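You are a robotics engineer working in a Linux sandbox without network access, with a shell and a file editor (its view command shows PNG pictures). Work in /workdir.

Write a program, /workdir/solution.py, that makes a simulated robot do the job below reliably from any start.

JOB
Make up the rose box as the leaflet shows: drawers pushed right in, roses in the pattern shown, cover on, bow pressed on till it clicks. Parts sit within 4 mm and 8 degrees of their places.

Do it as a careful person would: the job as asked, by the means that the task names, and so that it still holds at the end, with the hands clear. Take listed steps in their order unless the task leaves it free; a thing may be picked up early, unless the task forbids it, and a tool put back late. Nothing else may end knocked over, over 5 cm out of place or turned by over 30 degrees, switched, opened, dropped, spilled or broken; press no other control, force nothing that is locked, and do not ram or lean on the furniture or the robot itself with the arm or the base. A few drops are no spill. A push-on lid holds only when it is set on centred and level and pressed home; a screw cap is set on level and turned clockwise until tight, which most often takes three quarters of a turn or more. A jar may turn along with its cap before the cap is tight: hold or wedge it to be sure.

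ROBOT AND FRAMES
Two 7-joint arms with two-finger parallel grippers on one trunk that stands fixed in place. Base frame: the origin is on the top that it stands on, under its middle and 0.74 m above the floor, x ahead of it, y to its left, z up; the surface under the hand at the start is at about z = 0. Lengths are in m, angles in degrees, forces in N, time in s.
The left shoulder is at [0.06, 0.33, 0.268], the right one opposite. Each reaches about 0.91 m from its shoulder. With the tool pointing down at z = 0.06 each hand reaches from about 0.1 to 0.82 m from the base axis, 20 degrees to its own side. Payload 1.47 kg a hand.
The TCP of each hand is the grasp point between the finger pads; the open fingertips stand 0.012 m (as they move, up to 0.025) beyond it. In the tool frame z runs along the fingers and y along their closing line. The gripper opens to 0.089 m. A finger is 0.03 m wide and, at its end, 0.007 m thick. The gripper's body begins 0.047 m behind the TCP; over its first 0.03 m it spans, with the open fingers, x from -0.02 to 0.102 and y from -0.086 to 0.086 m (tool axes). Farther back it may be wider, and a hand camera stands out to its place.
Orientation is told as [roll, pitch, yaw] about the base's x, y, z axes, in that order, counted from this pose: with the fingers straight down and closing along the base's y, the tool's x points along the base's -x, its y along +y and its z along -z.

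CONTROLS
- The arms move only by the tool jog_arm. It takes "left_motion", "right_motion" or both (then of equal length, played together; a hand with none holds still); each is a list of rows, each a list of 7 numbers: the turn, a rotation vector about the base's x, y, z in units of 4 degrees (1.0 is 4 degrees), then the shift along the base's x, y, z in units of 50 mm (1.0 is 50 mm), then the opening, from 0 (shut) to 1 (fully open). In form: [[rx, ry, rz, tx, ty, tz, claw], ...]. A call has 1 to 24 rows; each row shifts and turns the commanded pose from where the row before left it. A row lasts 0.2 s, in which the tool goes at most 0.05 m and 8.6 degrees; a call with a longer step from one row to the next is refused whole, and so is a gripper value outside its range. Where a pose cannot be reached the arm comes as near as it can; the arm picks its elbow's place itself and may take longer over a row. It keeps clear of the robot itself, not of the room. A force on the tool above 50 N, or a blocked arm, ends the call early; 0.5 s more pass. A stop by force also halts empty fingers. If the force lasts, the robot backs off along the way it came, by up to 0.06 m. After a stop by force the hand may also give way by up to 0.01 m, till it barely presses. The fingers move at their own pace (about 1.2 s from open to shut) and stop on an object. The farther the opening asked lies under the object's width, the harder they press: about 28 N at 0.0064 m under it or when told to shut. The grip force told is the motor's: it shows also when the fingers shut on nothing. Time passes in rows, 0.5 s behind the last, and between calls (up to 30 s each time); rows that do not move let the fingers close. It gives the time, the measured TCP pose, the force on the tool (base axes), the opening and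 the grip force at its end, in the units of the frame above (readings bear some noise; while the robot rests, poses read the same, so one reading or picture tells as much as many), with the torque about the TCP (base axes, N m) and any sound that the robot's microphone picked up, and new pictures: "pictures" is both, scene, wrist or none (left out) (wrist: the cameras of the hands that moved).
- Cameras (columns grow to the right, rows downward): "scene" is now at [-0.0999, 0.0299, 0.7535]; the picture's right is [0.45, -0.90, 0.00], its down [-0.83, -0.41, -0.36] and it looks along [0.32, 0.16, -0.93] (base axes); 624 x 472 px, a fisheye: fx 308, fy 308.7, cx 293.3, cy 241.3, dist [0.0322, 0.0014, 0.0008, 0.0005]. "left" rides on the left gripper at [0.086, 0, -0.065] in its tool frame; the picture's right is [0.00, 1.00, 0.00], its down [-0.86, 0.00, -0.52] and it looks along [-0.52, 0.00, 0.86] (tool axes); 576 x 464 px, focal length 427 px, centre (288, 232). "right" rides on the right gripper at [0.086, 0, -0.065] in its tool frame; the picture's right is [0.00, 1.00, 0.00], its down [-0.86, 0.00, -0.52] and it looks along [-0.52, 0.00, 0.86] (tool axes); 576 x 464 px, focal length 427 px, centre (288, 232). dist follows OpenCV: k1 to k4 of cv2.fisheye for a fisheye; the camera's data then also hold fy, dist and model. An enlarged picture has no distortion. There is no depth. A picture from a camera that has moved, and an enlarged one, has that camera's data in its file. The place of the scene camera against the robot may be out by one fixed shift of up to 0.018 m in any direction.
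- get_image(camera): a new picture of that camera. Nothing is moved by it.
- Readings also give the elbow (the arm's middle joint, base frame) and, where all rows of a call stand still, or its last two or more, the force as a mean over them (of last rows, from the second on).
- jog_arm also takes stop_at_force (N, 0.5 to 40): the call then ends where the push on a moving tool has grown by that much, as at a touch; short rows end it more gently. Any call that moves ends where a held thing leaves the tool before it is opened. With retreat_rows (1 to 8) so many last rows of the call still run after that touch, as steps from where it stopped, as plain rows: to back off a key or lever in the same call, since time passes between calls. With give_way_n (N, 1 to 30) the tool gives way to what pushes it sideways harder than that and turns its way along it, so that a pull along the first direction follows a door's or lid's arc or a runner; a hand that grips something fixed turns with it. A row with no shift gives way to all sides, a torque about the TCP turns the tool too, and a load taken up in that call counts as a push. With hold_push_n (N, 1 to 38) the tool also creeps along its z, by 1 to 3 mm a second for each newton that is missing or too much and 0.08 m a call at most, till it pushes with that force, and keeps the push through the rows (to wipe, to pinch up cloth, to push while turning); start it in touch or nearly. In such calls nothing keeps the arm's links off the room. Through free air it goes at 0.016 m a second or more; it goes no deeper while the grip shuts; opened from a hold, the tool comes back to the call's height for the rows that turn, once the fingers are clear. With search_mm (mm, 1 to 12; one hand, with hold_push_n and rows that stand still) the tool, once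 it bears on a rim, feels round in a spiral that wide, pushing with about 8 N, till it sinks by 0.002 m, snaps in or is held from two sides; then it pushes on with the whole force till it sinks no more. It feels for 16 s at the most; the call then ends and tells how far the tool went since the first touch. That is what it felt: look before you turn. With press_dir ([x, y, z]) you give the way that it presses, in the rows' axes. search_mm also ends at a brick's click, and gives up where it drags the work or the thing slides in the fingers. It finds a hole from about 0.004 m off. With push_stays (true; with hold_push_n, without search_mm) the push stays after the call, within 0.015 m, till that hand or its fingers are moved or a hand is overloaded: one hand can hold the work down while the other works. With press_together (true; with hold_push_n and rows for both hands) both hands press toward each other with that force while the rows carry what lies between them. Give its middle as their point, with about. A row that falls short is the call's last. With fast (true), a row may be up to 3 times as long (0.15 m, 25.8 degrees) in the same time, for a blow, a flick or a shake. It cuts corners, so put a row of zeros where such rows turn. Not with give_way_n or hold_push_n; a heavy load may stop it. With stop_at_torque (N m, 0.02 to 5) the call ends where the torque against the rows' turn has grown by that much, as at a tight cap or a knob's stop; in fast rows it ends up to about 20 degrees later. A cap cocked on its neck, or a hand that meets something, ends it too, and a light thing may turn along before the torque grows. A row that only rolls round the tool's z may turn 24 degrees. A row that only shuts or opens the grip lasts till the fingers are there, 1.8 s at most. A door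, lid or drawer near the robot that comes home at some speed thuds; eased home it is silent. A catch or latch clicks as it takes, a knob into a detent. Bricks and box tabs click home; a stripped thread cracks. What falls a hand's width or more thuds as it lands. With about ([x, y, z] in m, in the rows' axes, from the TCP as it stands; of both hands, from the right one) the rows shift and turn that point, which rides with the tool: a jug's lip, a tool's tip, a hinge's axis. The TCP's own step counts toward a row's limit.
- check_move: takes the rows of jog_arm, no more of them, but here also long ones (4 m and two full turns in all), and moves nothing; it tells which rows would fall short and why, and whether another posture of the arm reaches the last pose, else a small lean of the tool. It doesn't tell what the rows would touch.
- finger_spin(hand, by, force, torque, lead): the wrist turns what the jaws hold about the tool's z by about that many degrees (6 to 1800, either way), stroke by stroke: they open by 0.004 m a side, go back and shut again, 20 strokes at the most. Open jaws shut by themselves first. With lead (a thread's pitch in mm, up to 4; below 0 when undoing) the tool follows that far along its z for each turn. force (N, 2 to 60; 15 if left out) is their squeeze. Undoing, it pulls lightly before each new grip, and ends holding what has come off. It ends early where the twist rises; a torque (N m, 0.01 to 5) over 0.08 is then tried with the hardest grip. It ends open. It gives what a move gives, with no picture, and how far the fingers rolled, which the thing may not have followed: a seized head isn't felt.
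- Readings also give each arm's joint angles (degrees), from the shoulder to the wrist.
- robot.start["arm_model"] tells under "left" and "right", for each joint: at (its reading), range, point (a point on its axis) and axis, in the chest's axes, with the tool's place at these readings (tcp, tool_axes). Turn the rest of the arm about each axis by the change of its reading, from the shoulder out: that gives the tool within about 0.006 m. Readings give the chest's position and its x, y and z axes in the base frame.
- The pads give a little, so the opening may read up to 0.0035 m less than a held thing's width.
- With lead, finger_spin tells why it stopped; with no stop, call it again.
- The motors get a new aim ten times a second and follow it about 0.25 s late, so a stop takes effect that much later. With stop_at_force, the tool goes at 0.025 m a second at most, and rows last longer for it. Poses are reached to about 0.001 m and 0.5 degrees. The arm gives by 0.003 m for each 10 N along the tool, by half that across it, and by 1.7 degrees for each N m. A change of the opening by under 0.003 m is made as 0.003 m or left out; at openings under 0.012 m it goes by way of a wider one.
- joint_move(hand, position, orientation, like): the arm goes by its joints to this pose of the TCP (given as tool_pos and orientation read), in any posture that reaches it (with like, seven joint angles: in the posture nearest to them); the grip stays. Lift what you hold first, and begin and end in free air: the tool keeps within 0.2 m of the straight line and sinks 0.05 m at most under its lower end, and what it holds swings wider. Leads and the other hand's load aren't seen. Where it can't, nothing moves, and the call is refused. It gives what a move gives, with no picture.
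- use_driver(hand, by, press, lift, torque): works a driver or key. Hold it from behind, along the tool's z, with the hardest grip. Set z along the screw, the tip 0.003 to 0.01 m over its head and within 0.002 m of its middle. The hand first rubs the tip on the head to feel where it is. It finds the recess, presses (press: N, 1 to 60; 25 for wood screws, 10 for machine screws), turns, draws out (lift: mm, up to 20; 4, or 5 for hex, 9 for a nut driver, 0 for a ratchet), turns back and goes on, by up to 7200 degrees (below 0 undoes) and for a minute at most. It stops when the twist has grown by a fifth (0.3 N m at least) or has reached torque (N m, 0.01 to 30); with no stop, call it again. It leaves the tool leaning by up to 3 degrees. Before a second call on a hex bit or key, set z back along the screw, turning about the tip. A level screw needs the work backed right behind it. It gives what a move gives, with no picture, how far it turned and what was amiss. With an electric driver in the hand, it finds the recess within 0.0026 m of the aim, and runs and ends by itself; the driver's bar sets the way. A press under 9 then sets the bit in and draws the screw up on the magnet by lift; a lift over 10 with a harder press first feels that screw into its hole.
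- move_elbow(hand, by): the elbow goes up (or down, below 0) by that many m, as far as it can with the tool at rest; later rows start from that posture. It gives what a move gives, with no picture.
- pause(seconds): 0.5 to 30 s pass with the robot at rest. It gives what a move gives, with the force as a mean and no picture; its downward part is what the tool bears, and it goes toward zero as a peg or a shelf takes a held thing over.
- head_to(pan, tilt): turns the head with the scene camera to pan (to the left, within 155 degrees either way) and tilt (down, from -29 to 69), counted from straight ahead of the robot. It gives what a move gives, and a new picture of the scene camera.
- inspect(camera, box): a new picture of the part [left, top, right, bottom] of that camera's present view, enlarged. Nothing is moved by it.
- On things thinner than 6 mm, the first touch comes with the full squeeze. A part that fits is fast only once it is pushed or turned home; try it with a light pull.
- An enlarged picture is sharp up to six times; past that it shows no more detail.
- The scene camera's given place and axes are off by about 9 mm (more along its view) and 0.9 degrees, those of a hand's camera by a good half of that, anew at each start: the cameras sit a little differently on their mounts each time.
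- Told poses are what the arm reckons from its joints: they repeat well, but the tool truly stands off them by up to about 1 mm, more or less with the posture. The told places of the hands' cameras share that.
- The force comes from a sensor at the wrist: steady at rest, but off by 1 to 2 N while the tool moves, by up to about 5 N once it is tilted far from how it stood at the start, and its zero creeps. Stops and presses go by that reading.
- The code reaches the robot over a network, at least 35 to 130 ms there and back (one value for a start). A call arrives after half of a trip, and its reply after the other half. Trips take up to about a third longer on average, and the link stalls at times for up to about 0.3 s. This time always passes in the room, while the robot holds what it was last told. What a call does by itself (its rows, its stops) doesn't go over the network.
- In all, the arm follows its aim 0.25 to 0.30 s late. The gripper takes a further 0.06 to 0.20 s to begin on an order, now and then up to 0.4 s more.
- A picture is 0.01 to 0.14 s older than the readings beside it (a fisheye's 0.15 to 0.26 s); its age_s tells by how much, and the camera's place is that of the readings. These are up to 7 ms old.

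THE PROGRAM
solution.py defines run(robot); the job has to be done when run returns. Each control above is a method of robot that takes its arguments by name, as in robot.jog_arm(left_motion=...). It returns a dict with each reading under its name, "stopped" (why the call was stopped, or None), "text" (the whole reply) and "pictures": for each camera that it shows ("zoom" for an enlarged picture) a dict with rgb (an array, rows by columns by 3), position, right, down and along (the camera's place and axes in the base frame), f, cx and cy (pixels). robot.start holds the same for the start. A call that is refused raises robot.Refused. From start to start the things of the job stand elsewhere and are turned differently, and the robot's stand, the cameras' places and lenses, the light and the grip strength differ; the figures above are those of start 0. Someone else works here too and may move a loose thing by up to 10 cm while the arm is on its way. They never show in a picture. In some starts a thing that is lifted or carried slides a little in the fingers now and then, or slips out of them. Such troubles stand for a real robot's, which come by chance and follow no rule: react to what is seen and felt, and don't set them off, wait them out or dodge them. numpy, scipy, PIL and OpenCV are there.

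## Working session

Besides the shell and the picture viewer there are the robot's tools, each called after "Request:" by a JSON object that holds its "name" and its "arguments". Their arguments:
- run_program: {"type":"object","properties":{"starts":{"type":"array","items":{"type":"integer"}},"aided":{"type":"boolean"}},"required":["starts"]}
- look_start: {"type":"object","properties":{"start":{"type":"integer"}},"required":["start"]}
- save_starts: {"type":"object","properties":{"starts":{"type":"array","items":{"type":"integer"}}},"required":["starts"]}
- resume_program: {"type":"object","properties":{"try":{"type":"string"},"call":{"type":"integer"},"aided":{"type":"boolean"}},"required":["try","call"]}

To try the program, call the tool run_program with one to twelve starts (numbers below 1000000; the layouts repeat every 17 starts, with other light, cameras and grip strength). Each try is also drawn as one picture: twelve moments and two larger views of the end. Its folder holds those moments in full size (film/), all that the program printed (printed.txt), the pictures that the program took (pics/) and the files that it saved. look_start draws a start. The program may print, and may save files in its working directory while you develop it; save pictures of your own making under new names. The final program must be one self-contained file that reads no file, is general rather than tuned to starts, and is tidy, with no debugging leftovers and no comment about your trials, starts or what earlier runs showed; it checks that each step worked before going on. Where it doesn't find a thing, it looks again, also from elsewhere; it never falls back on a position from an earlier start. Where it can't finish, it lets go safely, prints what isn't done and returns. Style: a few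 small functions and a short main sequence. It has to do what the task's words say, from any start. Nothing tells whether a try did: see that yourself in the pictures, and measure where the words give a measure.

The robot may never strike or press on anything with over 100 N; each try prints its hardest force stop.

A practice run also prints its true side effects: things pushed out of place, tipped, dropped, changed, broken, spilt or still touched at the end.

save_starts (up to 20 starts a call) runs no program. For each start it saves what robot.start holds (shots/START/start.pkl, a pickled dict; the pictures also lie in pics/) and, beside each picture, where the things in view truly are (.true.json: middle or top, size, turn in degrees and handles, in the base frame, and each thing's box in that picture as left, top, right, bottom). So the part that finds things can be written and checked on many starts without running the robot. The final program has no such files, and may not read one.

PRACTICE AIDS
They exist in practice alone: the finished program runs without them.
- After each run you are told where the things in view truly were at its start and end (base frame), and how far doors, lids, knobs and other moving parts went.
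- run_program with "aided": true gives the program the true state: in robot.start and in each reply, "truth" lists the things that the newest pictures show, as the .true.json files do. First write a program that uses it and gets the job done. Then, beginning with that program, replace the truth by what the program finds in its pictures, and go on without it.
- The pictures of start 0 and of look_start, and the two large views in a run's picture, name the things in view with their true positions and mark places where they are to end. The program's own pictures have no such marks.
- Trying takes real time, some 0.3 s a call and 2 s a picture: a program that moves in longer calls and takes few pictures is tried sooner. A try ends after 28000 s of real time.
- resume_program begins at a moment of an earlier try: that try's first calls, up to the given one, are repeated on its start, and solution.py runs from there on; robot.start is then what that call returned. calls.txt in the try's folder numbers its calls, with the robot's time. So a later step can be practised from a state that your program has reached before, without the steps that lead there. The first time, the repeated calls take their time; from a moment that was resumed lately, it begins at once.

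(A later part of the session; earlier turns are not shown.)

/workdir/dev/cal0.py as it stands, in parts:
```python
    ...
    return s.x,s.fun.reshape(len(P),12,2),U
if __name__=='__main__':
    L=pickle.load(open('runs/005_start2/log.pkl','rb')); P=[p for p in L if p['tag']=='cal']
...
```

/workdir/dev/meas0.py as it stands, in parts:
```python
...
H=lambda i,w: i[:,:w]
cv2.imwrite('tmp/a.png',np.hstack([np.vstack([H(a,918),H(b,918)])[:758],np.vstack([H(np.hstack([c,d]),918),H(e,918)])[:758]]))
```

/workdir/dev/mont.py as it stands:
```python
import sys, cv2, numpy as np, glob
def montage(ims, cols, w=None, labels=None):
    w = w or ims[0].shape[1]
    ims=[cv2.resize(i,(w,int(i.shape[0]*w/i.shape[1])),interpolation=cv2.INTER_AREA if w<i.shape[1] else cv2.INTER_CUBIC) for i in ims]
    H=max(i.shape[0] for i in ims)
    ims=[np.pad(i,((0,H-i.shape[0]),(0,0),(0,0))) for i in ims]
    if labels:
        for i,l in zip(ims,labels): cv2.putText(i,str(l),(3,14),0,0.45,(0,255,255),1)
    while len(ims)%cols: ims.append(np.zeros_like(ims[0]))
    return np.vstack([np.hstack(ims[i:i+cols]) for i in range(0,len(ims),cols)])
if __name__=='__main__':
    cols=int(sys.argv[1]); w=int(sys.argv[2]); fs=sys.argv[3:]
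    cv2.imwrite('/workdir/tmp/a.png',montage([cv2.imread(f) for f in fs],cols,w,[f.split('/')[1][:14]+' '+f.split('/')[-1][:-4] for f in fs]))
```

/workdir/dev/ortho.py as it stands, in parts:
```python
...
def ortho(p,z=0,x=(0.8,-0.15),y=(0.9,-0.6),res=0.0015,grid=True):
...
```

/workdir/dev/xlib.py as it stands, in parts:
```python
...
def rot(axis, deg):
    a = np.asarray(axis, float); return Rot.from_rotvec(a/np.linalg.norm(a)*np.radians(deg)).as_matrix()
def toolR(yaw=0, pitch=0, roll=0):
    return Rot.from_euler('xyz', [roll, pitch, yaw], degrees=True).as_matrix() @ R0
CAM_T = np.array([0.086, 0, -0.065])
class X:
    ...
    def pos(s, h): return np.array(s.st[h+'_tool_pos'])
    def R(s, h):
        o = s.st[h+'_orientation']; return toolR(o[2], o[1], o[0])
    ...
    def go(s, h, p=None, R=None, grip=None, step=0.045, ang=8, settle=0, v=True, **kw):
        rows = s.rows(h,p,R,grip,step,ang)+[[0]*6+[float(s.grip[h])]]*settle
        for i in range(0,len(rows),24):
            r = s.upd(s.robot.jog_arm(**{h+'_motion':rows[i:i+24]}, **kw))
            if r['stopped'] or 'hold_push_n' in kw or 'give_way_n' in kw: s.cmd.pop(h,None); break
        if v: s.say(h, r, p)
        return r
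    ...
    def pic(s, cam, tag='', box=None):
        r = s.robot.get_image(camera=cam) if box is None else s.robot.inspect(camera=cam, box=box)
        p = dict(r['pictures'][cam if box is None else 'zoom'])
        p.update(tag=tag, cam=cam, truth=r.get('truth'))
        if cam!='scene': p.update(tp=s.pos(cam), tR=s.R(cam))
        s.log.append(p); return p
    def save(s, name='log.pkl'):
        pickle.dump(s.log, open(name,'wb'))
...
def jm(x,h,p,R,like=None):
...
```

View /workdir/start0/pics/000_scene.png

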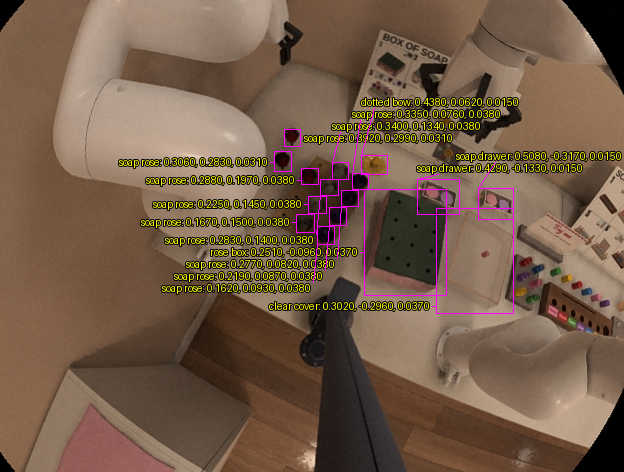

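```bash
cd /workdir && ls shots/0 shots/0/pics && python3 - <<'E'
import json
d=json.load(open('shots/0/pics/'+[f for f in __import__('os').listdir('shots/0/pics') if 'scene.true' in f][0]))
print(type(d), list(d)[:5] if isinstance(d,dict) else len(d))
t=d['things'] if isinstance(d,dict) else d
for a in t: print(a)
E
cat runs/011_start3/printed.txt | tail -30; cat dev/e8.py
```

```text
shots/0:
pics
start.pkl

shots/0/pics:
000_left.json
000_left.png
000_left.true.json
000_right.json
000_right.png
000_right.true.json
000_scene.json
000_scene.png
000_scene.true.json
<class 'dict'> ['time_s', 'things']
{'name': 'rose box', 'centre': [0.251, -0.096, 0.037], 'size': [0.212, 0.162, 0.074], 'yaw': 9.0, 'tilt': 0, 'foot_top_z': [0.0, 0.074], 'box': [364, 189, 446, 295]}
{'name': 'soap drawer', 'centre': [0.429, -0.133, 0.015], 'size': [0.056, 0.113, 0.029], 'yaw': -175.0, 'tilt': 0, 'foot_top_z': [0.0, 0.029], 'box': [417, 179, 459, 214]}
{'name': 'soap drawer', 'centre': [0.508, -0.317, 0.015], 'size': [0.056, 0.113, 0.029], 'yaw': -174.0, 'tilt': 0, 'foot_top_z': [0.0, 0.029], 'box': [478, 188, 513, 219]}
{'name': 'soap rose', 'centre': [0.392, 0.299, 0.031], 'size': [0.04, 0.04, 0.062], 'yaw': 35.0, 'tilt': 0, 'foot_top_z': [0.0, 0.063], 'box': [284, 129, 300, 146]}
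{'name': 'soap rose', 'centre': [0.34, 0.134, 0.038], 'size': [0.04, 0.04, 0.062], 'yaw': -95.0, 'tilt': 0, 'foot_top_z': [0.007, 0.07], 'box': [332, 162, 348, 179]}
{'name': 'soap rose', 'centre': [0.335, 0.076, 0.038], 'size': [0.04, 0.04, 0.062], 'yaw': -95.0, 'tilt': 0, 'foot_top_z': [0.007, 0.07], 'box': [352, 173, 368, 189]}
{'name': 'soap rose', 'centre': [0.288, 0.197, 0.038], 'size': [0.04, 0.04, 0.062], 'yaw': -95.0, 'tilt': 0, 'foot_top_z': [0.007, 0.07], 'box': [301, 168, 318, 184]}
{'name': 'soap rose', 'centre': [0.283, 0.14, 0.038], 'size': [0.04, 0.04, 0.062], 'yaw': -95.0, 'tilt': 0, 'foot_top_z': [0.007, 0.07], 'box': [320, 179, 338, 195]}
{'name': 'soap rose', 'centre': [0.277, 0.082, 0.038], 'size': [0.04, 0.04, 0.062], 'yaw': -95.0, 'tilt': 0, 'foot_top_z': [0.007, 0.07], 'box': [341, 190, 358, 206]}
{'name': 'soap rose', 'centre': [0.225, 0.145, 0.038], 'size': [0.04, 0.04, 0.062], 'yaw': -95.0, 'tilt': 0, 'foot_top_z': [0.007, 0.07], 'box': [308, 196, 326, 213]}
{'name': 'soap rose', 'centre': [0.219, 0.087, 0.038], 'size': [0.04, 0.04, 0.062], 'yaw': -95.0, 'tilt': 0, 'foot_top_z': [0.007, 0.07], 'box': [329, 207, 346, 225]}
{'name': 'soap rose', 'centre': [0.306, 0.283, 0.031], 'size': [0.04, 0.04, 0.062], 'yaw': -19.0, 'tilt': 0, 'foot_top_z': [0.0, 0.063], 'box': [274, 151, 291, 171]}
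{'name': 'soap rose', 'centre': [0.167, 0.15, 0.038], 'size': [0.04, 0.04, 0.062], 'yaw': -95.0, 'tilt': 0, 'foot_top_z': [0.007, 0.07], 'box': [296, 214, 314, 232]}
{'name': 'soap rose', 'centre': [0.162, 0.093, 0.038], 'size': [0.04, 0.04, 0.062], 'yaw': -95.0, 'tilt': 0, 'foot_top_z': [0.007, 0.07], 'box': [317, 226, 334, 244]}
{'name': 'clear cover', 'centre': [0.302, -0.296, 0.037], 'size': [0.212, 0.162, 0.074], 'yaw': -1.0, 'tilt': 0, 'foot_top_z': [0.0, 0.074], 'box': [436, 208, 513, 313]}
{'name': 'dotted bow', 'centre': [0.438, 0.062, 0.015], 'size': [0.072, 0.072, 0.03], 'yaw': 39.0, 'tilt': 0, 'foot_top_z': [0.0, 0.03], 'box': [361, 155, 387, 174]}
t=13.3 right pos=[0.2986, -0.2034, 0.0744] o=[21.8, 0.2, -1.9] F=[-0.2, -0.3, -0.2] T=[0.06, -0.05, -0.01] gap=0.0 gf=21.8 
t=15.7 left pos=[0.3648, 0.15, 0.2757] o=[-14.3, 0.4, 3.2] F=[0.0, 0.0, -0.4] T=[0.0, 0.01, -0.01] gap=0.0887 gf=0.0 ['the left forearm leant on something, up to 44 N', 'hardest press of base, trunk or arm so far: 37 N', 'stops so far: 1', 'stopped (left hand): the arm was blocked; the commanded pose is now the measured one']
t=20.0 left pos=[0.365, 0.1491, 0.1771] o=[-14.3, 0.6, 3.0] F=[0.0, -0.1, 0.1] T=[0.03, 0.0, -0.01] gap=0.0 gf=20.2 ['hardest press of base, trunk or arm so far: 37 N', 'stops so far: 1']
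Traceback (most recent call last):
  File "solution.py", line 118, in run
    both([x.rows('left',x.pos('left')+ex*0.006,step=0.003),x.rows('right',x.pos('right')-ex*0.006,step=0.003)])
    ~~~~^^^^^^^^^^^^^^^^^^^^^^^^^^^^^^^^^^^^^^^^^^^^^^^^^^^^^^^^^^^^^^^^^^^^^^^^^^^^^^^^^^^^^^^^^^^^^^^^^^^^^^^
  File "solution.py", line 109, in both
    r=x.upd(robot.jog_arm(left_motion=rows[0],right_motion=rows[1],**kw)); x.say('left',r); x.say('right',r); x.cmd={}; tr(x,'box',b); return r
            ~~~~~~~~~~~~~^^^^^^^^^^^^^^^^^^^^^^^^^^^^^^^^^^^^^^^^^^^^^^^
Refused: the rows must be a list of 1 to 24 entries
def run(robot):
    x = X(robot)
    t=x.things('rose box')[0]; b=np.array([*t['centre'][:2],0]); yaw=t['yaw']
    B=lambda u,v,z: b+Rz(yaw)@[u,v,z]
    def both(rows,**kw):
        n=max(map(len,rows)); rows=[r+[[0]*7]*(n-len(r)) for r in rows]
        r=x.upd(robot.jog_arm(left_motion=rows[0],right_motion=rows[1],**kw)); x.say('left',r); x.say('right',r); x.cmd={}; tr(x,'box',b); return r
    jm(x,'left',[0.33,0.33,0.4],toolR(20))
    ex=Rz(yaw)@[1,0,0]; ey=Rz(yaw)@[0,1,0]
    Rs={}
    for h,u in (('right',1),('left',-1)):
        Rs[h]=rot(ey,22*u)@toolR(yaw+90)
        tip=lambda uu,z: B(uu*u,0,z)-Rs[h][:,2]*0.0243
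        jm(x,h,tip(0.12,0.15),Rs[h])
        x.go(h,tip(0.119,0.09),grip=0,settle=3,v=False); x.go(h,tip(0.119,0.052),step=0.004,stop_at_force=3)
    both([x.rows('left',x.pos('left')+ex*0.006,step=0.003),x.rows('right',x.pos('right')-ex*0.006,step=0.003)])
    Z=[[0]*7]*4
    both([Z,Z],hold_push_n=10,press_together=True)
    ab=lambda: list(map(float,(x.pos('left')-x.pos('right'))/2))
    d0=np.linalg.norm(ab())
    for U in ([[0,0,0,0,0,0.3,0]]*6+Z, [[0,0,-1.0,0,0,0,0]]*20+Z, [[0,0,1.,0,0,0,0]]*20+Z,[[0,0,1.,0,0,0,0]]*20+Z,[[0,0,-1.,0,0,0,0]]*20+Z,[[0,0,0,0,0,-0.3,0]]*5+[[0,0,0,0,0,-0.05,0]]*6+Z):
        both([U,U],hold_push_n=10,press_together=True,about=ab())
        print(x.st['left_joint angles'],x.st['right_joint angles'])
        x.pic('scene','lift',[150,120,450,420])
        if np.linalg.norm(ab())<d0-0.005: return x.save()
    both([x.rows('left',x.pos('left')+Rz(yaw)@[-0.008,0,0],step=0.003),x.rows('right',x.pos('right')+Rz(yaw)@[0.008,0,0],step=0.003)])
    U=[[0,0,0,0,0,0.5,0]]*4
    both([U,U])
    x.save()
```

```bash
cd /workdir && cat > dev/lay.py <<'E'
import json,glob,numpy as np,cv2,pickle
def things(s):
    T={}
    out=[]
    for c in ('scene','left','right'):
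        for a in json.load(open(f'shots/{s}/pics/000_{c}.true.json'))['things']:
            k=(a['name'],tuple(a['centre']))
            if k not in T: T[k]=1; out.append(a)
    return out
if __name__=='__main__':
    res=0.0028
    ims=[]
    for s in range(17):
        im=np.full((int(0.8/res),int(1.3/res),3),255,np.uint8)
        P=lambda x,y:(int((0.75-y)/res),int((0.72-x)/res))
        for c,r in (((0.06,0.33),0.065),((0.06,-0.33),0.065),((0,0),0.07)): cv2.circle(im,P(*c),int(r/res),(120,120,120),-1)
        n=0
        for a in things(s):
            c=np.array(a['centre'][:2]); y=np.radians(a['yaw']); R=np.array([[np.cos(y),-np.sin(y)],[np.sin(y),np.cos(y)]])
            col={'rose box':(0,120,0),'soap drawer':(200,0,200),'soap rose':(0,0,255),'clear cover':(255,100,0),'dotted bow':(0,200,220),'rose carrier':(0,80,140)}[a['name']]
            if a['name']=='soap rose':
                n+=1
                cv2.circle(im,P(*c),int(0.02/res),col,-1 if a['tilt']>10 else 1)
                if a['tilt']>10: cv2.putText(im,str(a['tilt']),P(*c),0,0.4,(0,0,0))
            elif a['name']=='dotted bow': cv2.circle(im,P(*c),int(0.036/res),col,2)
            else:
                q=[c+R@(np.array(a['size'][:2])/2*k) for k in ([1,1],[1,-1],[-1,-1],[-1,1])]
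                cv2.polylines(im,[np.array([P(*v) for v in q])],True,col,2)
                if a['name']=='rose box':
                    for u in (-0.05,0.05):
                        q=[c+R@v for v in ([u-0.028,-0.081],[u+0.028,-0.081],[u+0.028,-0.2],[u-0.028,-0.2])]
                        cv2.polylines(im,[np.array([P(*v) for v in q])],True,(0,200,0),1)
                if a['name']=='soap drawer': cv2.line(im,P(*c),P(*(c+R@[0,-0.07])),col,1)
        cv2.putText(im,f'{s} n={n}',(5,20),0,0.7,(0,0,0),2); cv2.rectangle(im,(0,0),(im.shape[1]-1,im.shape[0]-1),(0,0,0))
        ims.append(im)
    ims.append(ims[0]*0+255)
    cv2.imwrite('tmp/a.png',np.vstack([np.hstack(ims[i:i+3]) for i in range(0,18,3)]))
E
python3 dev/lay.py; python3 -c "
import cv2; print(cv2.imread('/workdir/tmp/a.png').shape)"
```

```text
(386, 1920, 3)Traceback (most recent call last):
  File "/workdir/dev/lay.py", line 20, in <module>
    col={'rose box':(0,120,0),'soap drawer':(200,0,200),'soap rose':(0,0,255),'clear cover':(255,100,0),'dotted bow':(0,200,220),'rose carrier':(0,80,140)}[a['name']]
        ~~~~~~~~~~~~~~~~~~~~~~~~~~~~~~~~~~~~~~~~~~~~~~~~~~~~~~~~~~~~~~~~~~~~~~~~~~~~~~~~~~~~~~~~~~~~~~~~~~~~~~~~~~~~~~~~~~~~~~~~~~~~~~~~~~~~~~~~~~~~~~~~~~~^^^^^^^^^^^
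KeyError: 'rose tester bottle'
```

View /workdir/tmp/a.png

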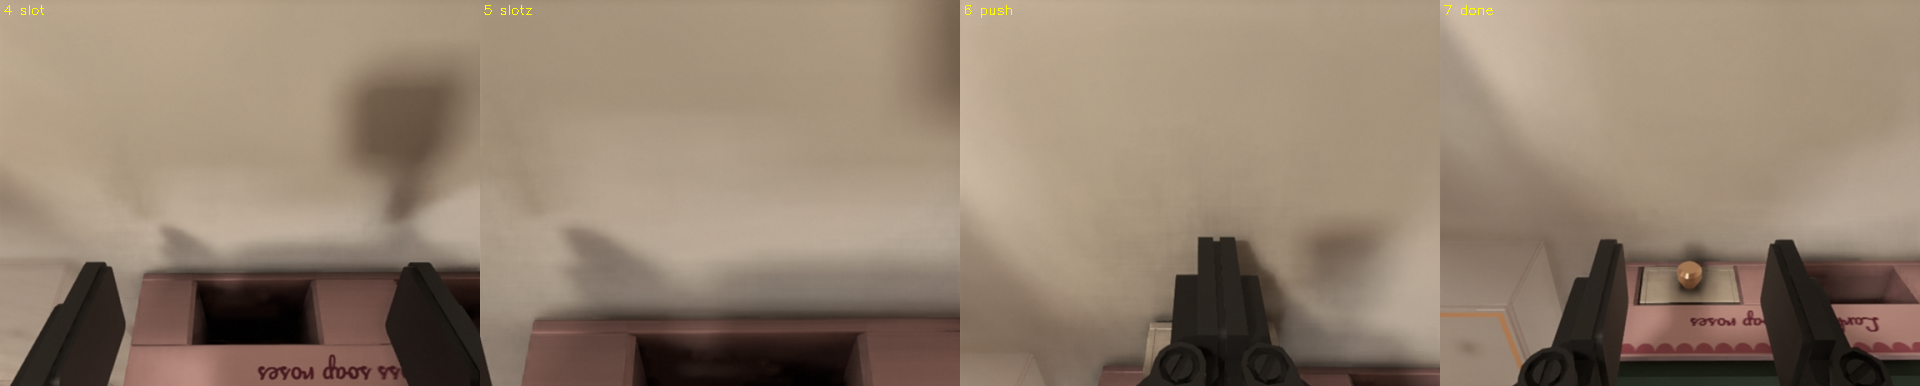

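View /workdir/runs/011_start3/film.png

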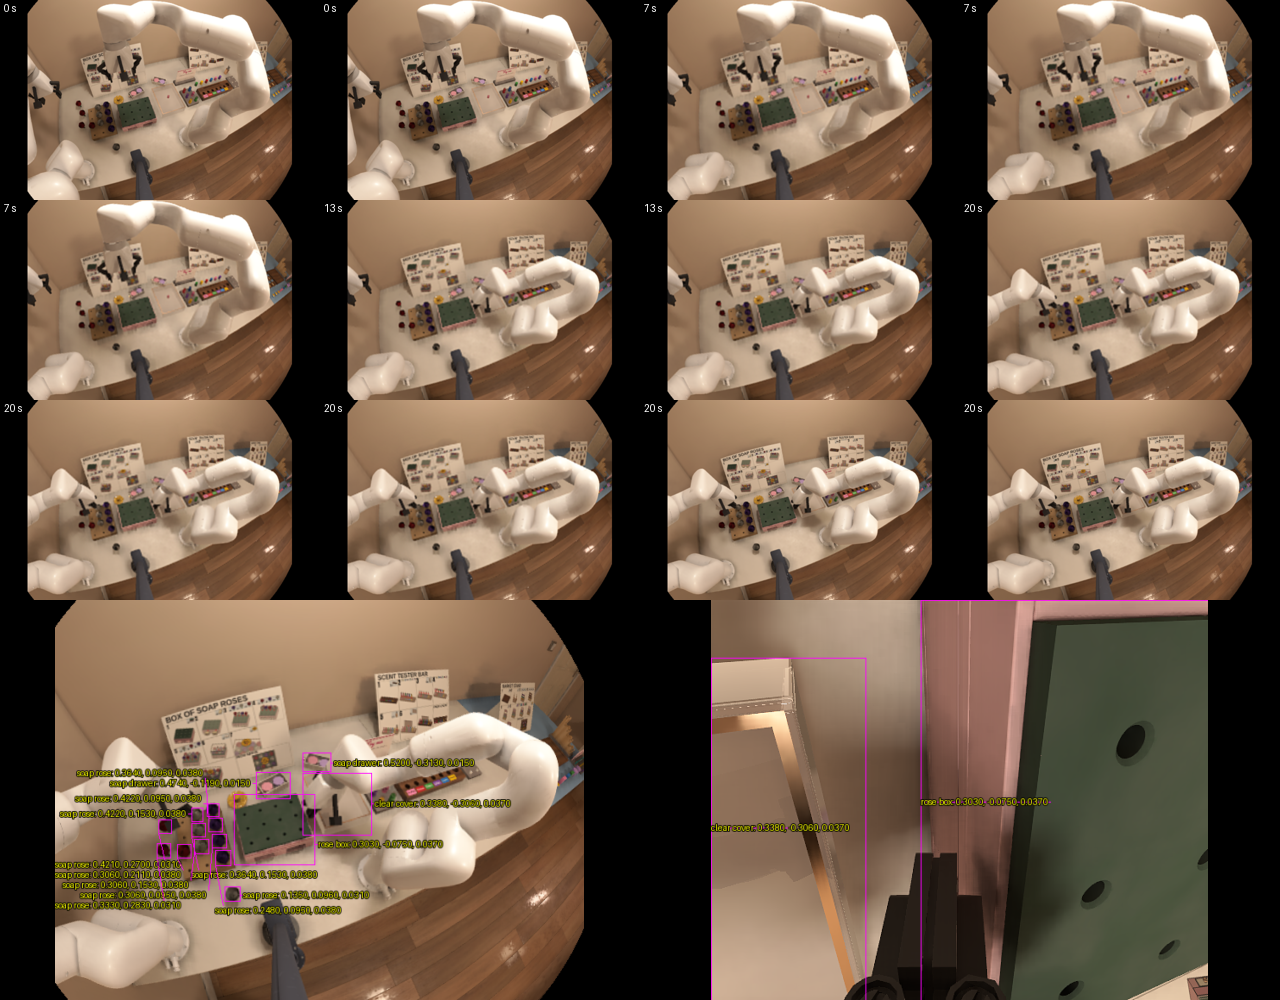

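```bash
cd /workdir && sed -i "s/'rose carrier':(0,80,140)}\[a\['name'\]\]/'rose carrier':(0,80,140)}.get(a['name'],(0,0,0))/" dev/lay.py && python3 dev/lay.py; python3 - <<'E'
import sys; sys.path.insert(0,'/workdir/dev')
import os; os.chdir('/workdir')
from lay import things
import collections
c=collections.Counter()
for s in range(17):
    for a in things(s): c[a['name']]+=1
print(c)
E
```

```text
Counter({'soap rose': 193, 'soap drawer': 34, 'rose box': 17, 'clear cover': 17, 'dotted bow': 6, 'rose carrier': 2, 'rose tester bottle': 2, 'lilac tester bottle': 1})
```

View /workdir/tmp/a.png

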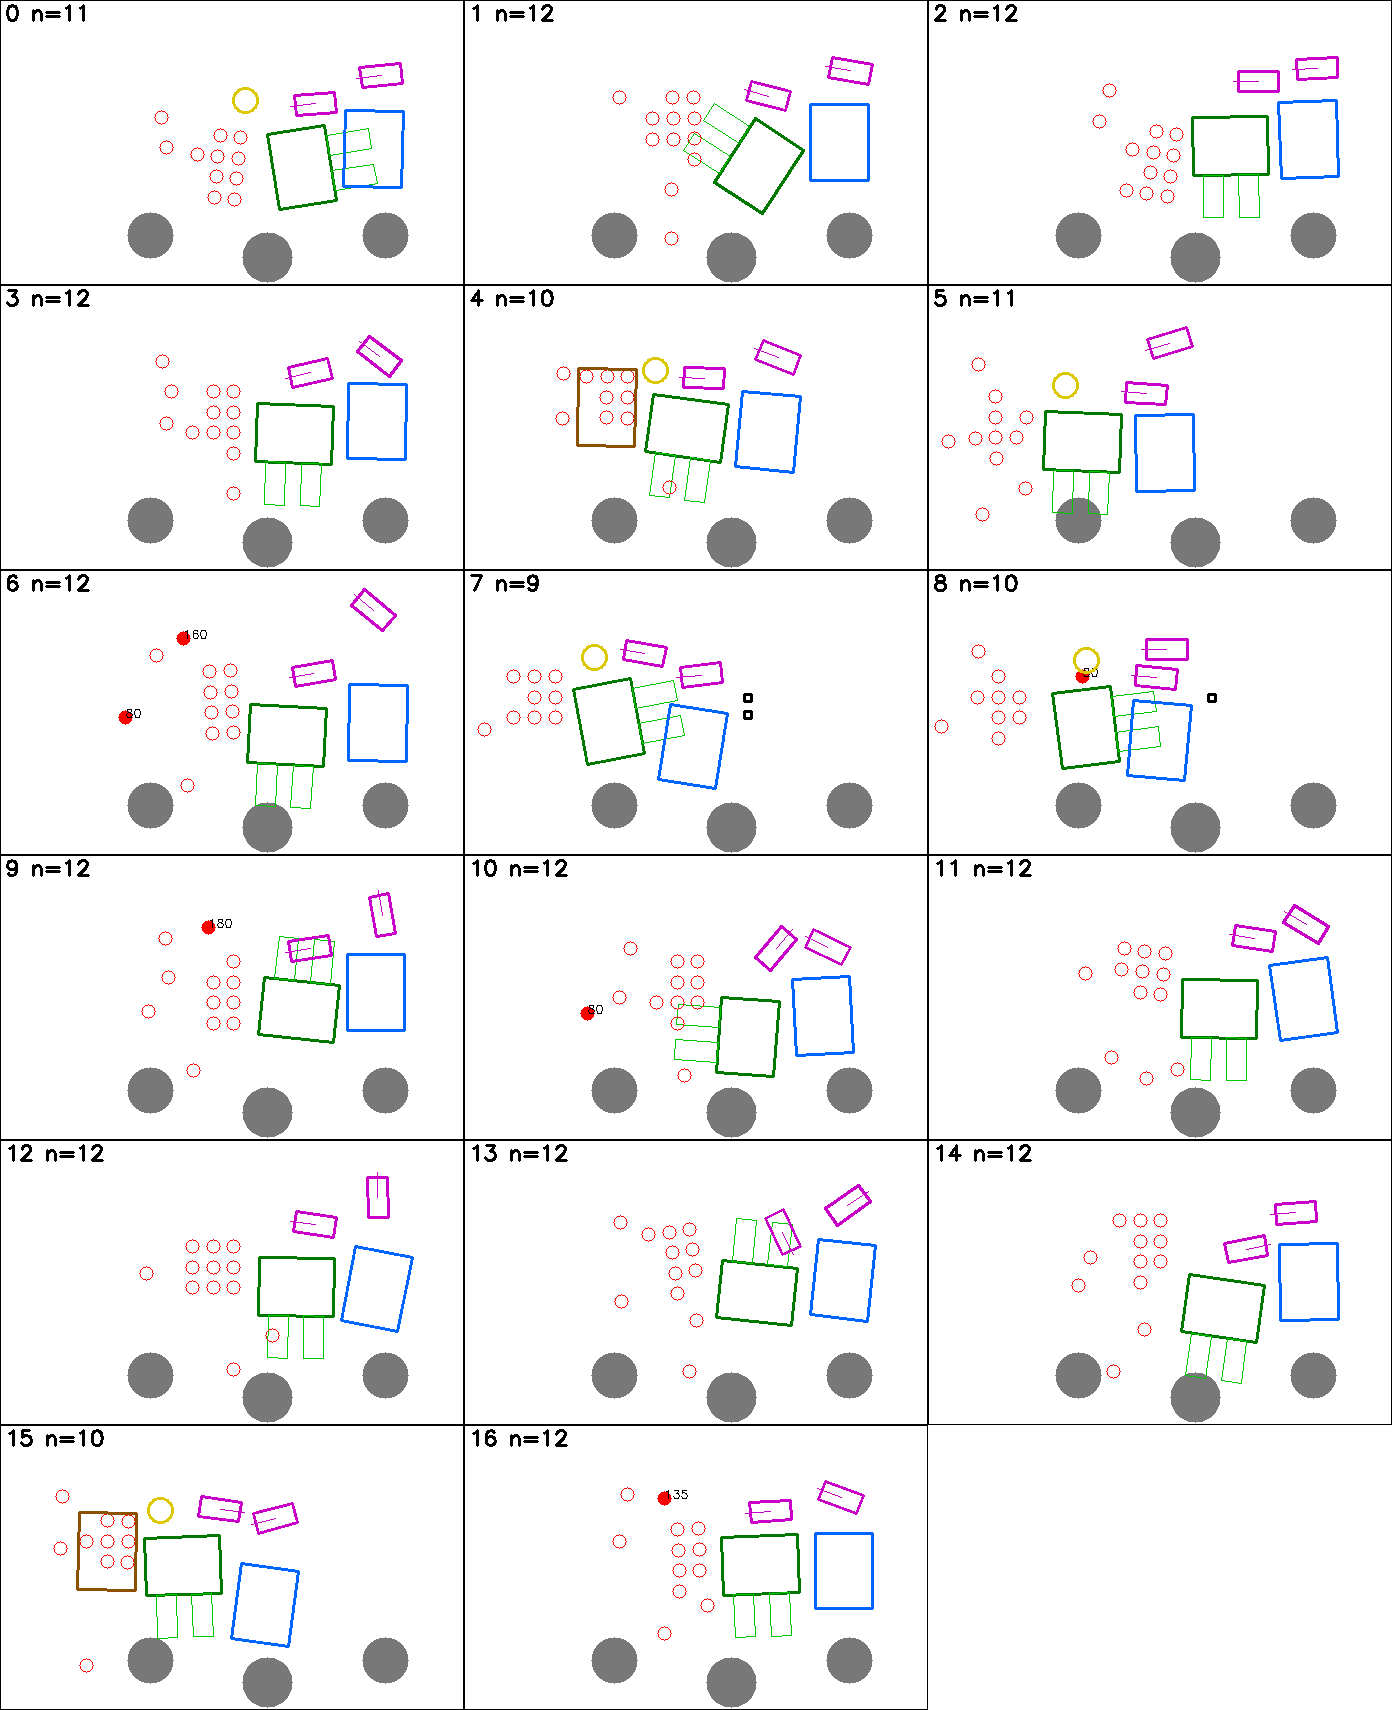

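```bash
cd /workdir && cat dev/lm.py; python3 - <<'E'
import pickle,glob
for f in sorted(glob.glob('runs/*/log.pkl')):
    L=pickle.load(open(f,'rb')); print(f,[(i,p['cam'][0],p['tag']) for i,p in enumerate(L)])
E
```

```text
import sys; sys.path.insert(0,'/workdir/dev')
import pickle,cv2,glob
from mont import montage
d=glob.glob(f'/workdir/runs/{sys.argv[1]}*')[0]; L=pickle.load(open(d+'/log.pkl','rb'))
idx=[int(a) for a in sys.argv[4:]] or range(len(L))
cv2.imwrite('/workdir/tmp/a.png',montage([L[i]['rgb'][...,::-1].copy() for i in idx],int(sys.argv[2]),int(sys.argv[3]),[f"{i} {L[i]['tag']}" for i in idx]))
runs/003_start0/log.pkl [(0, 'r', 'top'), (1, 'r', 'top90'), (2, 'r', 'side90'), (3, 'r', 'z'), (4, 'r', 'cover'), (5, 'r', 'cover'), (6, 'r', 'z'), (7, 'r', 'drawer'), (8, 'r', 'bow'), (9, 'l', 'rack'), (10, 'l', 'side-90'), (11, 'l', 'z'), (12, 'l', 'rose'), (13, 'l', 'z')]
runs/004_start16/log.pkl [(0, 's', 'all'), (1, 's', 'z'), (2, 's', 'z'), (3, 's', 'z'), (4, 's', 'z')]
runs/004_start6/log.pkl [(0, 's', 'all'), (1, 's', 'z'), (2, 's', 'z'), (3, 's', 'z'), (4, 's', 'z')]
runs/004_start8/log.pkl [(0, 's', 'all'), (1, 's', 'z'), (2, 's', 'z'), (3, 's', 'z'), (4, 's', 'z')]
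runs/004_start9/log.pkl [(0, 's', 'all'), (1, 's', 'z'), (2, 's', 'z'), (3, 's', 'z'), (4, 's', 'z')]
runs/005_start2/log.pkl [(0, 'l', 'cal'), (1, 'l', 'cal'), (2, 'l', 'cal'), (3, 'l', 'cal'), (4, 'l', 'cal'), (5, 'l', 'g1'), (6, 'l', 'g0.7'), (7, 'l', 'g0.45'), (8, 'l', 'g0.25'), (9, 'l', 'g0.07'), (10, 'l', 'g0'), (11, 'l', 'g')]
runs/006_start2/log.pkl [(0, 'l', 'pre'), (1, 'l', 'grip'), (2, 'l', 'held'), (3, 'r', 'side'), (4, 'r', 'sidez'), (5, 'l', 'over'), (6, 'l', 'in'), (7, 'l', 'out'), (8, 'l', 'pre'), (9, 'l', 'grip'), (10, 'l', 'held'), (11, 'l', 'over'), (12, 'l', 'in'), (13, 'l', 'out')]
runs/007_start2/log.pkl [(0, 'r', 'held'), (1, 'r', 'pre'), (2, 'r', 'in'), (3, 'r', 'push'), (4, 'r', 'done'), (5, 'r', 'held'), (6, 'r', 'pre'), (7, 'r', 'in'), (8, 'r', 'push'), (9, 'r', 'done')]
runs/008_start2/log.pkl [(0, 'r', 'cal'), (1, 'r', 'cal'), (2, 'r', 'cal'), (3, 'r', 'cal'), (4, 'r', 'slot'), (5, 'r', 'slotz'), (6, 'r', 'push'), (7, 'r', 'done')]
runs/010_start3/log.pkl [(0, 's', 'lift'), (1, 's', 'turn')]
```

```bash
cd /workdir && python3 - <<'E'
import pickle,sys,cv2,numpy as np
sys.path.insert(0,'dev')
from ortho import *
ims=[]
for s in (6,8,9,16):
    L=pickle.load(open(f'runs/004_start{s}/log.pkl','rb'))
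    ims.append(ortho(L[0],res=0.002,x=(0.85,-0.15),y=(1.0,-0.75)))
cv2.imwrite('tmp/a.png',np.vstack([np.hstack(ims[:2]),np.hstack(ims[2:])]))
E
```

```text
(no output)
```

View /workdir/tmp/a.png

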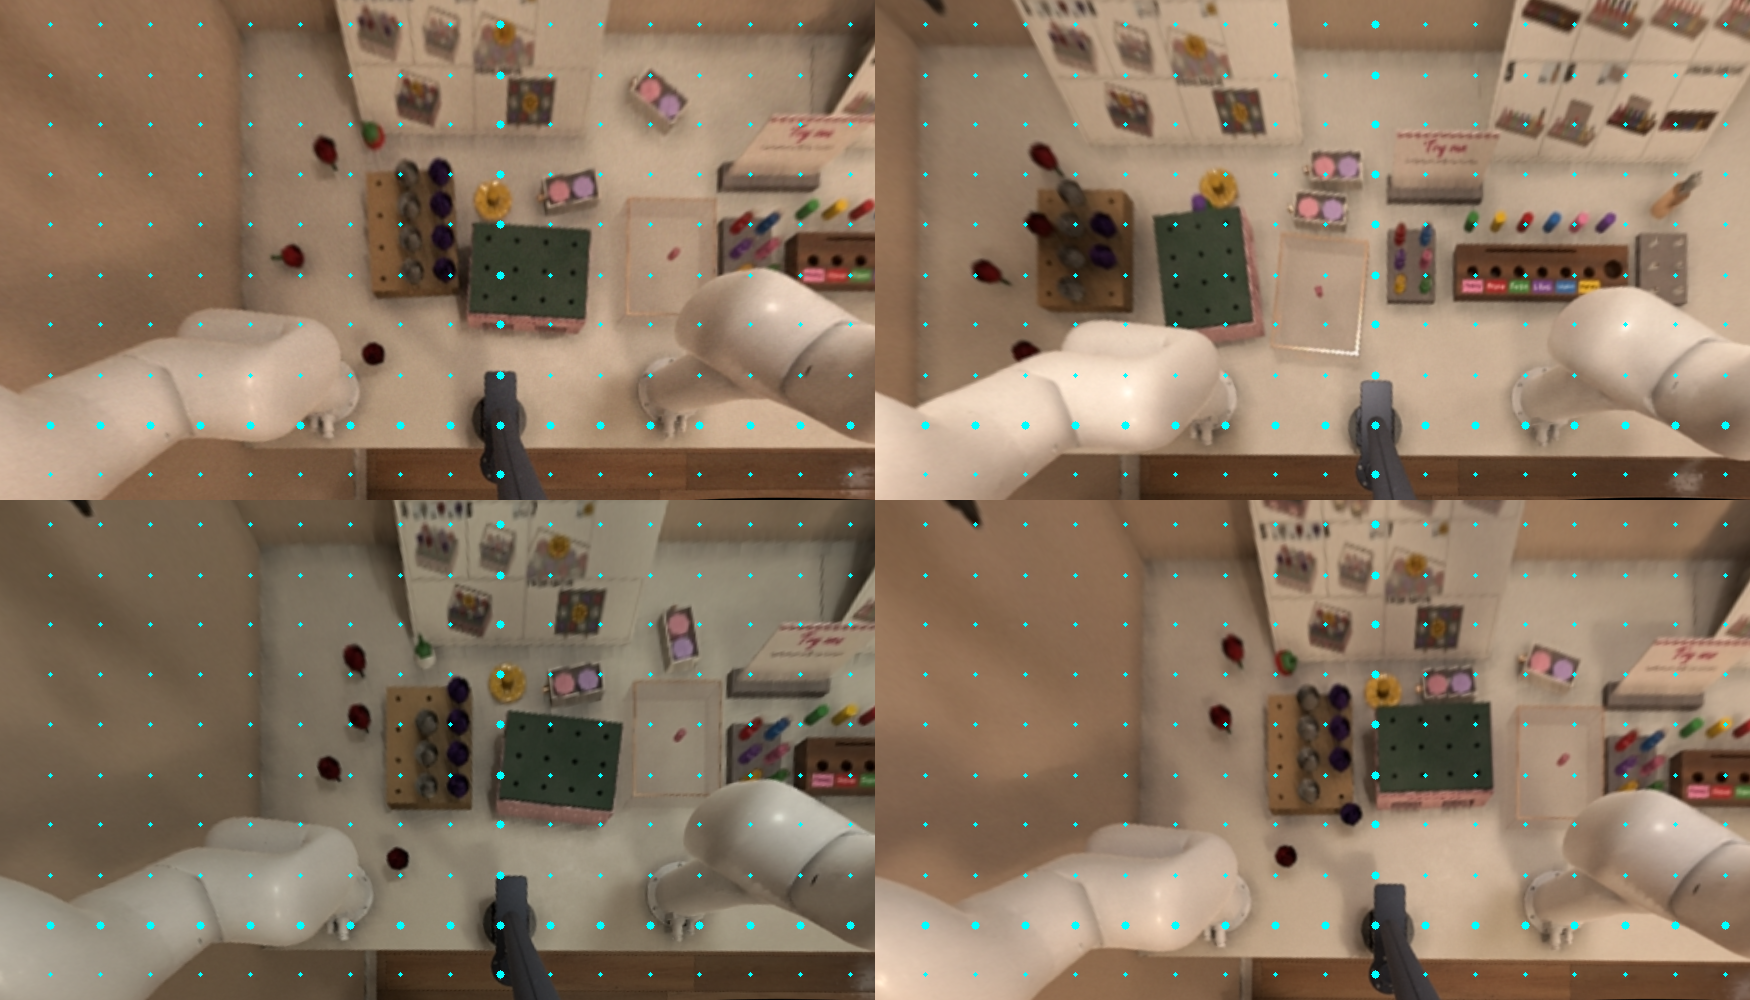

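```bash
mkdir -p /workdir/src && cd /workdir && cat > dev/kin1.py <<'E'
import numpy as np
from scipy.spatial.transform import Rotation as Rot
SHOULDER = {"left": np.array([0.06, 0.33, 0.268]), "right": np.array([0.06, -0.33, 0.268])}
SIGN = {"left": np.array([-1, 1, -1, 1, -1, 1, -1]), "right": np.ones(7)}
UPPER, FORE, WRIST = np.array([0.0525, 0, 0.293]), np.array([-0.0775, 0, 0.3425]), np.array([-0.076, 0, 0.2468])
LIMITS = np.array([[-172, -113, -172, 0, -172, -92, -172], [172, 115, 172, 178, 172, 175, 172]])
def unit(v): return v/np.maximum(np.linalg.norm(v,axis=-1,keepdims=True),1e-12)
def turn(axes, *angles):
    a=np.stack(np.broadcast_arrays(*angles),-1)
    return Rot.from_euler(axes,a,degrees=True).as_matrix()
def forward(hand,q):
    q=np.atleast_2d(q)*SIGN[hand]
    R3=turn('ZYZ',*q[:,:3].T); R4=R3@turn('Y',q[:,3]); R6=R4@turn('ZY',*q[:,4:6].T)
    E=SHOULDER[hand]+R3@UPPER; W=E+R4@FORE
    return E,W,W+R6@WRIST,R6@turn('Z',q[:,6]+180)
def inverse(hand,pos,R,q7):
    q7=np.repeat(q7,2); side=np.resize([1,-1],len(q7))
    R6=R@turn('Z',180-q7*SIGN[hand][6])
    w=pos-R6@WRIST-SHOULDER[hand]; u=unit(w); n=R6[:,:,1]
    a,b=np.linalg.norm(UPPER),np.linalg.norm(FORE)
    bend=((w*w).sum(1)-a*a-b*b)/(2*a*b)
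    q4=np.degrees(np.arccos(bend.clip(-1,1))+np.arctan2(*UPPER[::2])-np.arctan2(*FORE[::2]))
    gamma=np.degrees(np.arctan2(*(UPPER+turn('Y',q4)@FORE).T[::2]))
    un=(u*n).sum(1); across=n-un[:,None]*u
    c=-un/np.tan(np.radians(q4-gamma))/np.maximum(np.linalg.norm(across,axis=1),1e-9)
    v=c[:,None]*unit(across)+(side*np.sqrt((1-c*c).clip(0)))[:,None]*np.cross(u,unit(across))
    R3=np.stack([unit(v),np.cross(u,unit(v)),u],-1)@turn('Y',-gamma)
    M=(R3@turn('Y',q4)).transpose(0,2,1)@R6
    q=np.c_[np.degrees(np.c_[np.arctan2(R3[:,1,2],R3[:,0,2]),np.arccos(R3[:,2,2].clip(-1,1)),np.arctan2(R3[:,2,1],-R3[:,2,0])]),q4,np.degrees(np.arctan2(-M[:,0,1],M[:,1,1])),np.degrees(np.arctan2(-M[:,2,0],M[:,2,2])),q7*SIGN[hand][6]]
    q=q[(abs(bend)<1)&(abs(c)<1)]
    q=np.r_[q,q*[1,-1,1,1,1,1,1]+[180,0,180,0,0,0,0]]*SIGN[hand]
    q=(q+181)%360-181; q[:,3]%=360
    return q[((q>LIMITS[0])&(q<LIMITS[1])).all(1)]
if __name__=='__main__':
    import pickle,time
    for s in range(17):
        st=pickle.load(open(f'shots/{s}/start.pkl','rb'))
        out=[]
        for h in ('left','right'):
            q=np.array(st[h+'_joint angles']); E,W,P,R=forward(h,q)
            Rt=turn('xyz',*st[h+'_orientation'])@np.diag([-1,1,-1])
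            t=time.time(); Q=inverse(h,np.array(st[h+'_tool_pos']),Rt,np.arange(-170,171,2.)); t=time.time()-t
            e=abs(Q-q).max(1).min()
            out.append(f"{np.round(st[h+'_tool_pos'],2)} {q.round()} dP={np.linalg.norm(P[0]-st[h+'_tool_pos'])*1e3:.1f} dE={np.linalg.norm(E[0]-st[h+'_elbow'])*1e3:.1f} dR={abs(R[0]-Rt).max():.3f} n={len(Q)} e={e:.1f}")
        print(s,*out,st['head pan, tilt'],np.round(st['pictures']['scene']['position'],3))
    print(t)
E
python3 dev/kin1.py; cat runs/011_start3/calls.txt | cut -c1-300 | head -12
```

```text
0 [0.39 0.36 0.31] [-53. -38.  35. 130.  21.  83. 153.] dP=0.4 dE=0.6 dR=0.000 n=266 e=1.6 [ 0.32 -0.04  0.38] [  43.  -17.    5.  110.    1.   87. -133.] dP=0.2 dE=0.7 dR=0.001 n=133 e=4.0 [26.4, 68.8] [-0.1    0.03   0.754]
1 [0.38 0.26 0.33] [  19.  -29.   -5.  128.   -2.   81. -165.] dP=0.4 dE=0.7 dR=0.001 n=247 e=2.3 [ 0.39 -0.06  0.35] [  35.  -10.    4.  107.    1.   83. -141.] dP=0.6 dE=0.9 dR=0.001 n=125 e=6.4 [23.4, 68.8] [-0.098  0.027  0.754]
2 [0.4  0.31 0.3 ] [  16.  -28.  -10.  132.   -5.   76. -171.] dP=0.7 dE=0.3 dR=0.001 n=251 e=3.1 [ 0.44 -0.15  0.3 ] [  83.  -19.  -50.  117.  -15.   76. -141.] dP=0.5 dE=0.7 dR=0.001 n=172 e=1.5 [-22.5, 68.8] [-0.098 -0.026  0.754]
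3 [0.35 0.31 0.35] [-39. -44.  27. 128.  19.  92. 163.] dP=0.4 dE=0.5 dR=0.002 n=298 e=1.1 [ 0.32 -0.04  0.38] [  42.  -18.    5.  110.    1.   87. -133.] dP=0.3 dE=0.6 dR=0.001 n=134 e=2.6 [-19.8, 57.4] [-0.079 -0.029  0.769]
4 [0.36 0.53 0.33] [-46. -23.  10. 123.   4.  80. 143.] dP=0.7 dE=0.6 dR=0.001 n=209 e=2.1 [0.39 0.06 0.36] [  45.    6.    5.   89.   -0.   85. -130.] dP=0.8 dE=0.6 dR=0.002 n=135 e=1.4 [3.3, 56.4] [-0.072  0.005  0.77 ]
5 [0.07 0.73 0.3 ] [-89. -15.  -0. 120.   0.  75.  91.] dP=0.5 dE=0.6 dR=0.002 n=189 e=3.8 [0.38 0.08 0.37] [  48.    9.    4.   82.   -1.   88. -128.] dP=0.3 dE=0.6 dR=0.001 n=128 e=0.1 [23.0, 68.8] [-0.098  0.026  0.754]
6 [0.43 0.34 0.37] [-50. -28.  36. 114.  16.  89. 162.] dP=0.2 dE=0.3 dR=0.000 n=186 e=0.2 [ 0.52 -0.1   0.28] [   3.    8.   26.  100.   -4.   73. -151.] dP=0.7 dE=0.1 dR=0.001 n=115 e=5.8 [-9.3, 56.9] [-0.074 -0.014  0.769]
7 [0.36 0.39 0.34] [-35. -35.  17. 127.  10.  86. 158.] dP=0.2 dE=0.8 dR=0.000 n=266 e=0.2 [0.39 0.06 0.32] [  46.    6.    4.   95.   -0.   79. -129.] dP=0.4 dE=0.7 dR=0.001 n=140 e=9.5 [36.9, 45.5] [-0.078  0.062  0.788]
8 [0.37 0.39 0.34] [-34. -34.  17. 128.   9.  85. 159.] dP=0.4 dE=0.6 dR=0.001 n=266 e=2.1 [0.39 0.05 0.35] [  45.    5.    4.   90.   -0.   85. -131.] dP=0.3 dE=0.5 dR=0.001 n=134 e=10.0 [33.9, 41.2] [-0.071  0.06   0.796]
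9 [0.36 0.35 0.34] [-53. -44.  31. 128.  21.  91. 151.] dP=0.3 dE=0.5 dR=0.002 n=288 e=1.4 [ 0.39 -0.05  0.31] [  37.   -9.    3.  113.    1.   76. -140.] dP=0.3 dE=0.5 dR=0.002 n=159 e=0.3 [9.6, 55.6] [-0.072  0.015  0.772]
10 [0.38 0.4  0.31] [-44. -34.  24. 132.  14.  81. 154.] dP=0.4 dE=0.4 dR=0.001 n=268 e=1.0 [ 0.32 -0.04  0.37] [  39.  -17.    8.  111.    2.   86. -134.] dP=0.6 dE=0.7 dR=0.001 n=143 e=0.7 [0.5, 65.3] [-0.087  0.001  0.758]
11 [0.31 0.24 0.37] [  14.  -40.    4.  127.    2.   92. -163.] dP=0.3 dE=0.5 dR=0.000 n=303 e=1.4 [ 0.39 -0.06  0.3 ] [  38.  -11.    2.  116.    0.   75. -141.] dP=0.3 dE=0.7 dR=0.002 n=160 e=5.9 [18.8, 68.8] [-0.096  0.022  0.754]
12 [0.37 0.28 0.32] [-47. -46.  38. 130.  26.  89. 161.] dP=0.7 dE=0.6 dR=0.002 n=277 e=1.2 [ 0.45 -0.13  0.28] [  48.   -8.  -18.  117.   -3.   71. -150.] dP=0.5 dE=0.3 dR=0.002 n=166 e=1.6 [16.9, 45.6] [-0.062  0.03   0.788]
13 [0.43 0.31 0.28] [-57. -33.  48. 127.  24.  77. 160.] dP=0.6 dE=0.2 dR=0.002 n=213 e=0.8 [ 0.46 -0.05  0.27] [  30.    2.    6.  107.   -0.   70. -145.] dP=0.4 dE=0.7 dR=0.001 n=143 e=15.8 [1.4, 47.4] [-0.06   0.002  0.785]
14 [0.33 0.32 0.38] [-49. -47.  29. 124.  21.  99. 155.] dP=0.6 dE=0.6 dR=0.001 n=293 e=1.3 [ 0.46 -0.08  0.28] [  26.   -2.    5.  112.    0.   71. -148.] dP=0.6 dE=0.2 dR=0.001 n=153 e=11.0 [-8.4, 44.9] [-0.058 -0.015  0.79 ]
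15 [0.37 0.49 0.38] [-50. -25.  17. 115.   7.  89. 145.] dP=0.9 dE=0.6 dR=0.002 n=180 e=2.3 [0.46 0.03 0.35] [  35.   13.    8.   81.   -2.   86. -137.] dP=0.8 dE=0.5 dR=0.000 n=116 e=5.7 [45.9, 68.8] [-0.113  0.048  0.754]
16 [0.39 0.24 0.32] [  22.  -26.   -6.  128.   -3.   79. -163.] dP=0.4 dE=0.4 dR=0.002 n=238 e=2.8 [ 0.39 -0.05  0.29] [  36.  -10.    4.  117.    1.   73. -140.] dP=0.3 dE=0.4 dR=0.001 n=169 e=4.0 [8.9, 64.4] [-0.086  0.012  0.759]
0.0003898143768310547
1 7.0 s joint_move
2 9.1 s joint_move
3 10.7 s jog_arm
4 13.3 s jog_arm
5 15.7 s joint_move
6 17.4 s jog_arm
7 20.0 s jog_arm
```

```bash
cd /workdir && sed '/^if __name__/,$d' dev/kin1.py > dev/k.py && cat >> dev/k.py <<'E'
def jm2(x,h,p,R,wall=0.46,v=False):
    p=np.asarray(p,float); Q=inverse(h,p,R,np.arange(-171,172,1.)); q0=np.array(x.st[h+'_joint angles'])
    if not len(Q): print('NO IK',h,p); return None
    E,W,_,_=forward(h,Q)
    c=0.002*abs(Q-q0).max(1)+0.004*(abs(Q[:,2])+abs(Q[:,4]))-2*E[:,2]+20*(np.maximum(E[:,1],W[:,1])+0.1-wall).clip(0)
    q=Q[c.argmin()]; r=jm(x,h,p,R,like=q)
    if r and (v or abs(q-r[h+'_joint angles']).max()>5): print('like',q.round(),'got',np.round(r[h+'_joint angles']))
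    return r
def jl2(x,h,target,dist,yaw,elev):
    R = toolR(yaw, elev-59.0)
    d = rot([0,0,1],yaw) @ np.array([np.cos(np.radians(elev)),0,-np.sin(np.radians(elev))])
    return jm2(x,h,np.asarray(target)-d*dist-R@CAM_T,R)
E
cat > dev/e9.py <<'E'
def run(robot):
    x = X(robot)
    try: body(x,robot)
    finally: x.save()
def body(x,robot):
    jm2(x,'left',[0.36,0.25,0.3],toolR(0),v=True)
    jl2(x,'right',[0.33,0.25,0.38],0.42,90,5)
    for g in (1,0.45):
        x.go('left',grip=g,settle=5,v=False); p=x.pic('right','hand'); p['st']=dict(x.st)
    jm2(x,'left',[0.36,0.25,0.3],toolR(-90),v=True)
    for g in (0.45,1):
        x.go('left',grip=g,settle=5,v=False); p=x.pic('right','hand'); p['st']=dict(x.st)
    jm2(x,'right',[0.3,-0.5,0.35],toolR(-45))
    p=x.pic('scene','arms'); p['st']=dict(x.st)
    jm2(x,'left',[0.47,0.15,0.2],toolR(0),v=True)
    x.go('left',grip=0,settle=5,v=False)
    x.go('left',[0.47,0.15,0.12]); print(x.st['left_joint angles'])
    x.go('left',[0.68,0.15,0.12],step=0.01,stop_at_force=2); print(x.st['left_joint angles']); x.pic('left','leaf')
    x.go('left',x.pos('left')+[0.01,0,0],step=0.005,stop_at_force=6);  x.pic('left','leaf')
    x.go('left',[0.5,0.15,0.22])
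    x.go('left',[0.7,0.15,0.22],step=0.01,stop_at_force=2)
    x.go('left',[0.5,0.15,0.25])
    jm2(x,'left',[0.33,0.3,0.4],toolR(0),v=True)
    jl2(x,'right',[0.5,-0.53,0.05],0.35,-70,40); x.pic('right','sign')
    jl2(x,'right',[0.5,-0.53,0.05],0.35,-10,40); x.pic('right','sign')
    jl2(x,'right',[0.6,0,0.1],0.45,30,35); x.pic('right','leaf')
E
cat dev/xlib.py dev/k.py dev/e9.py > solution.py
```

```text
(no output)
```

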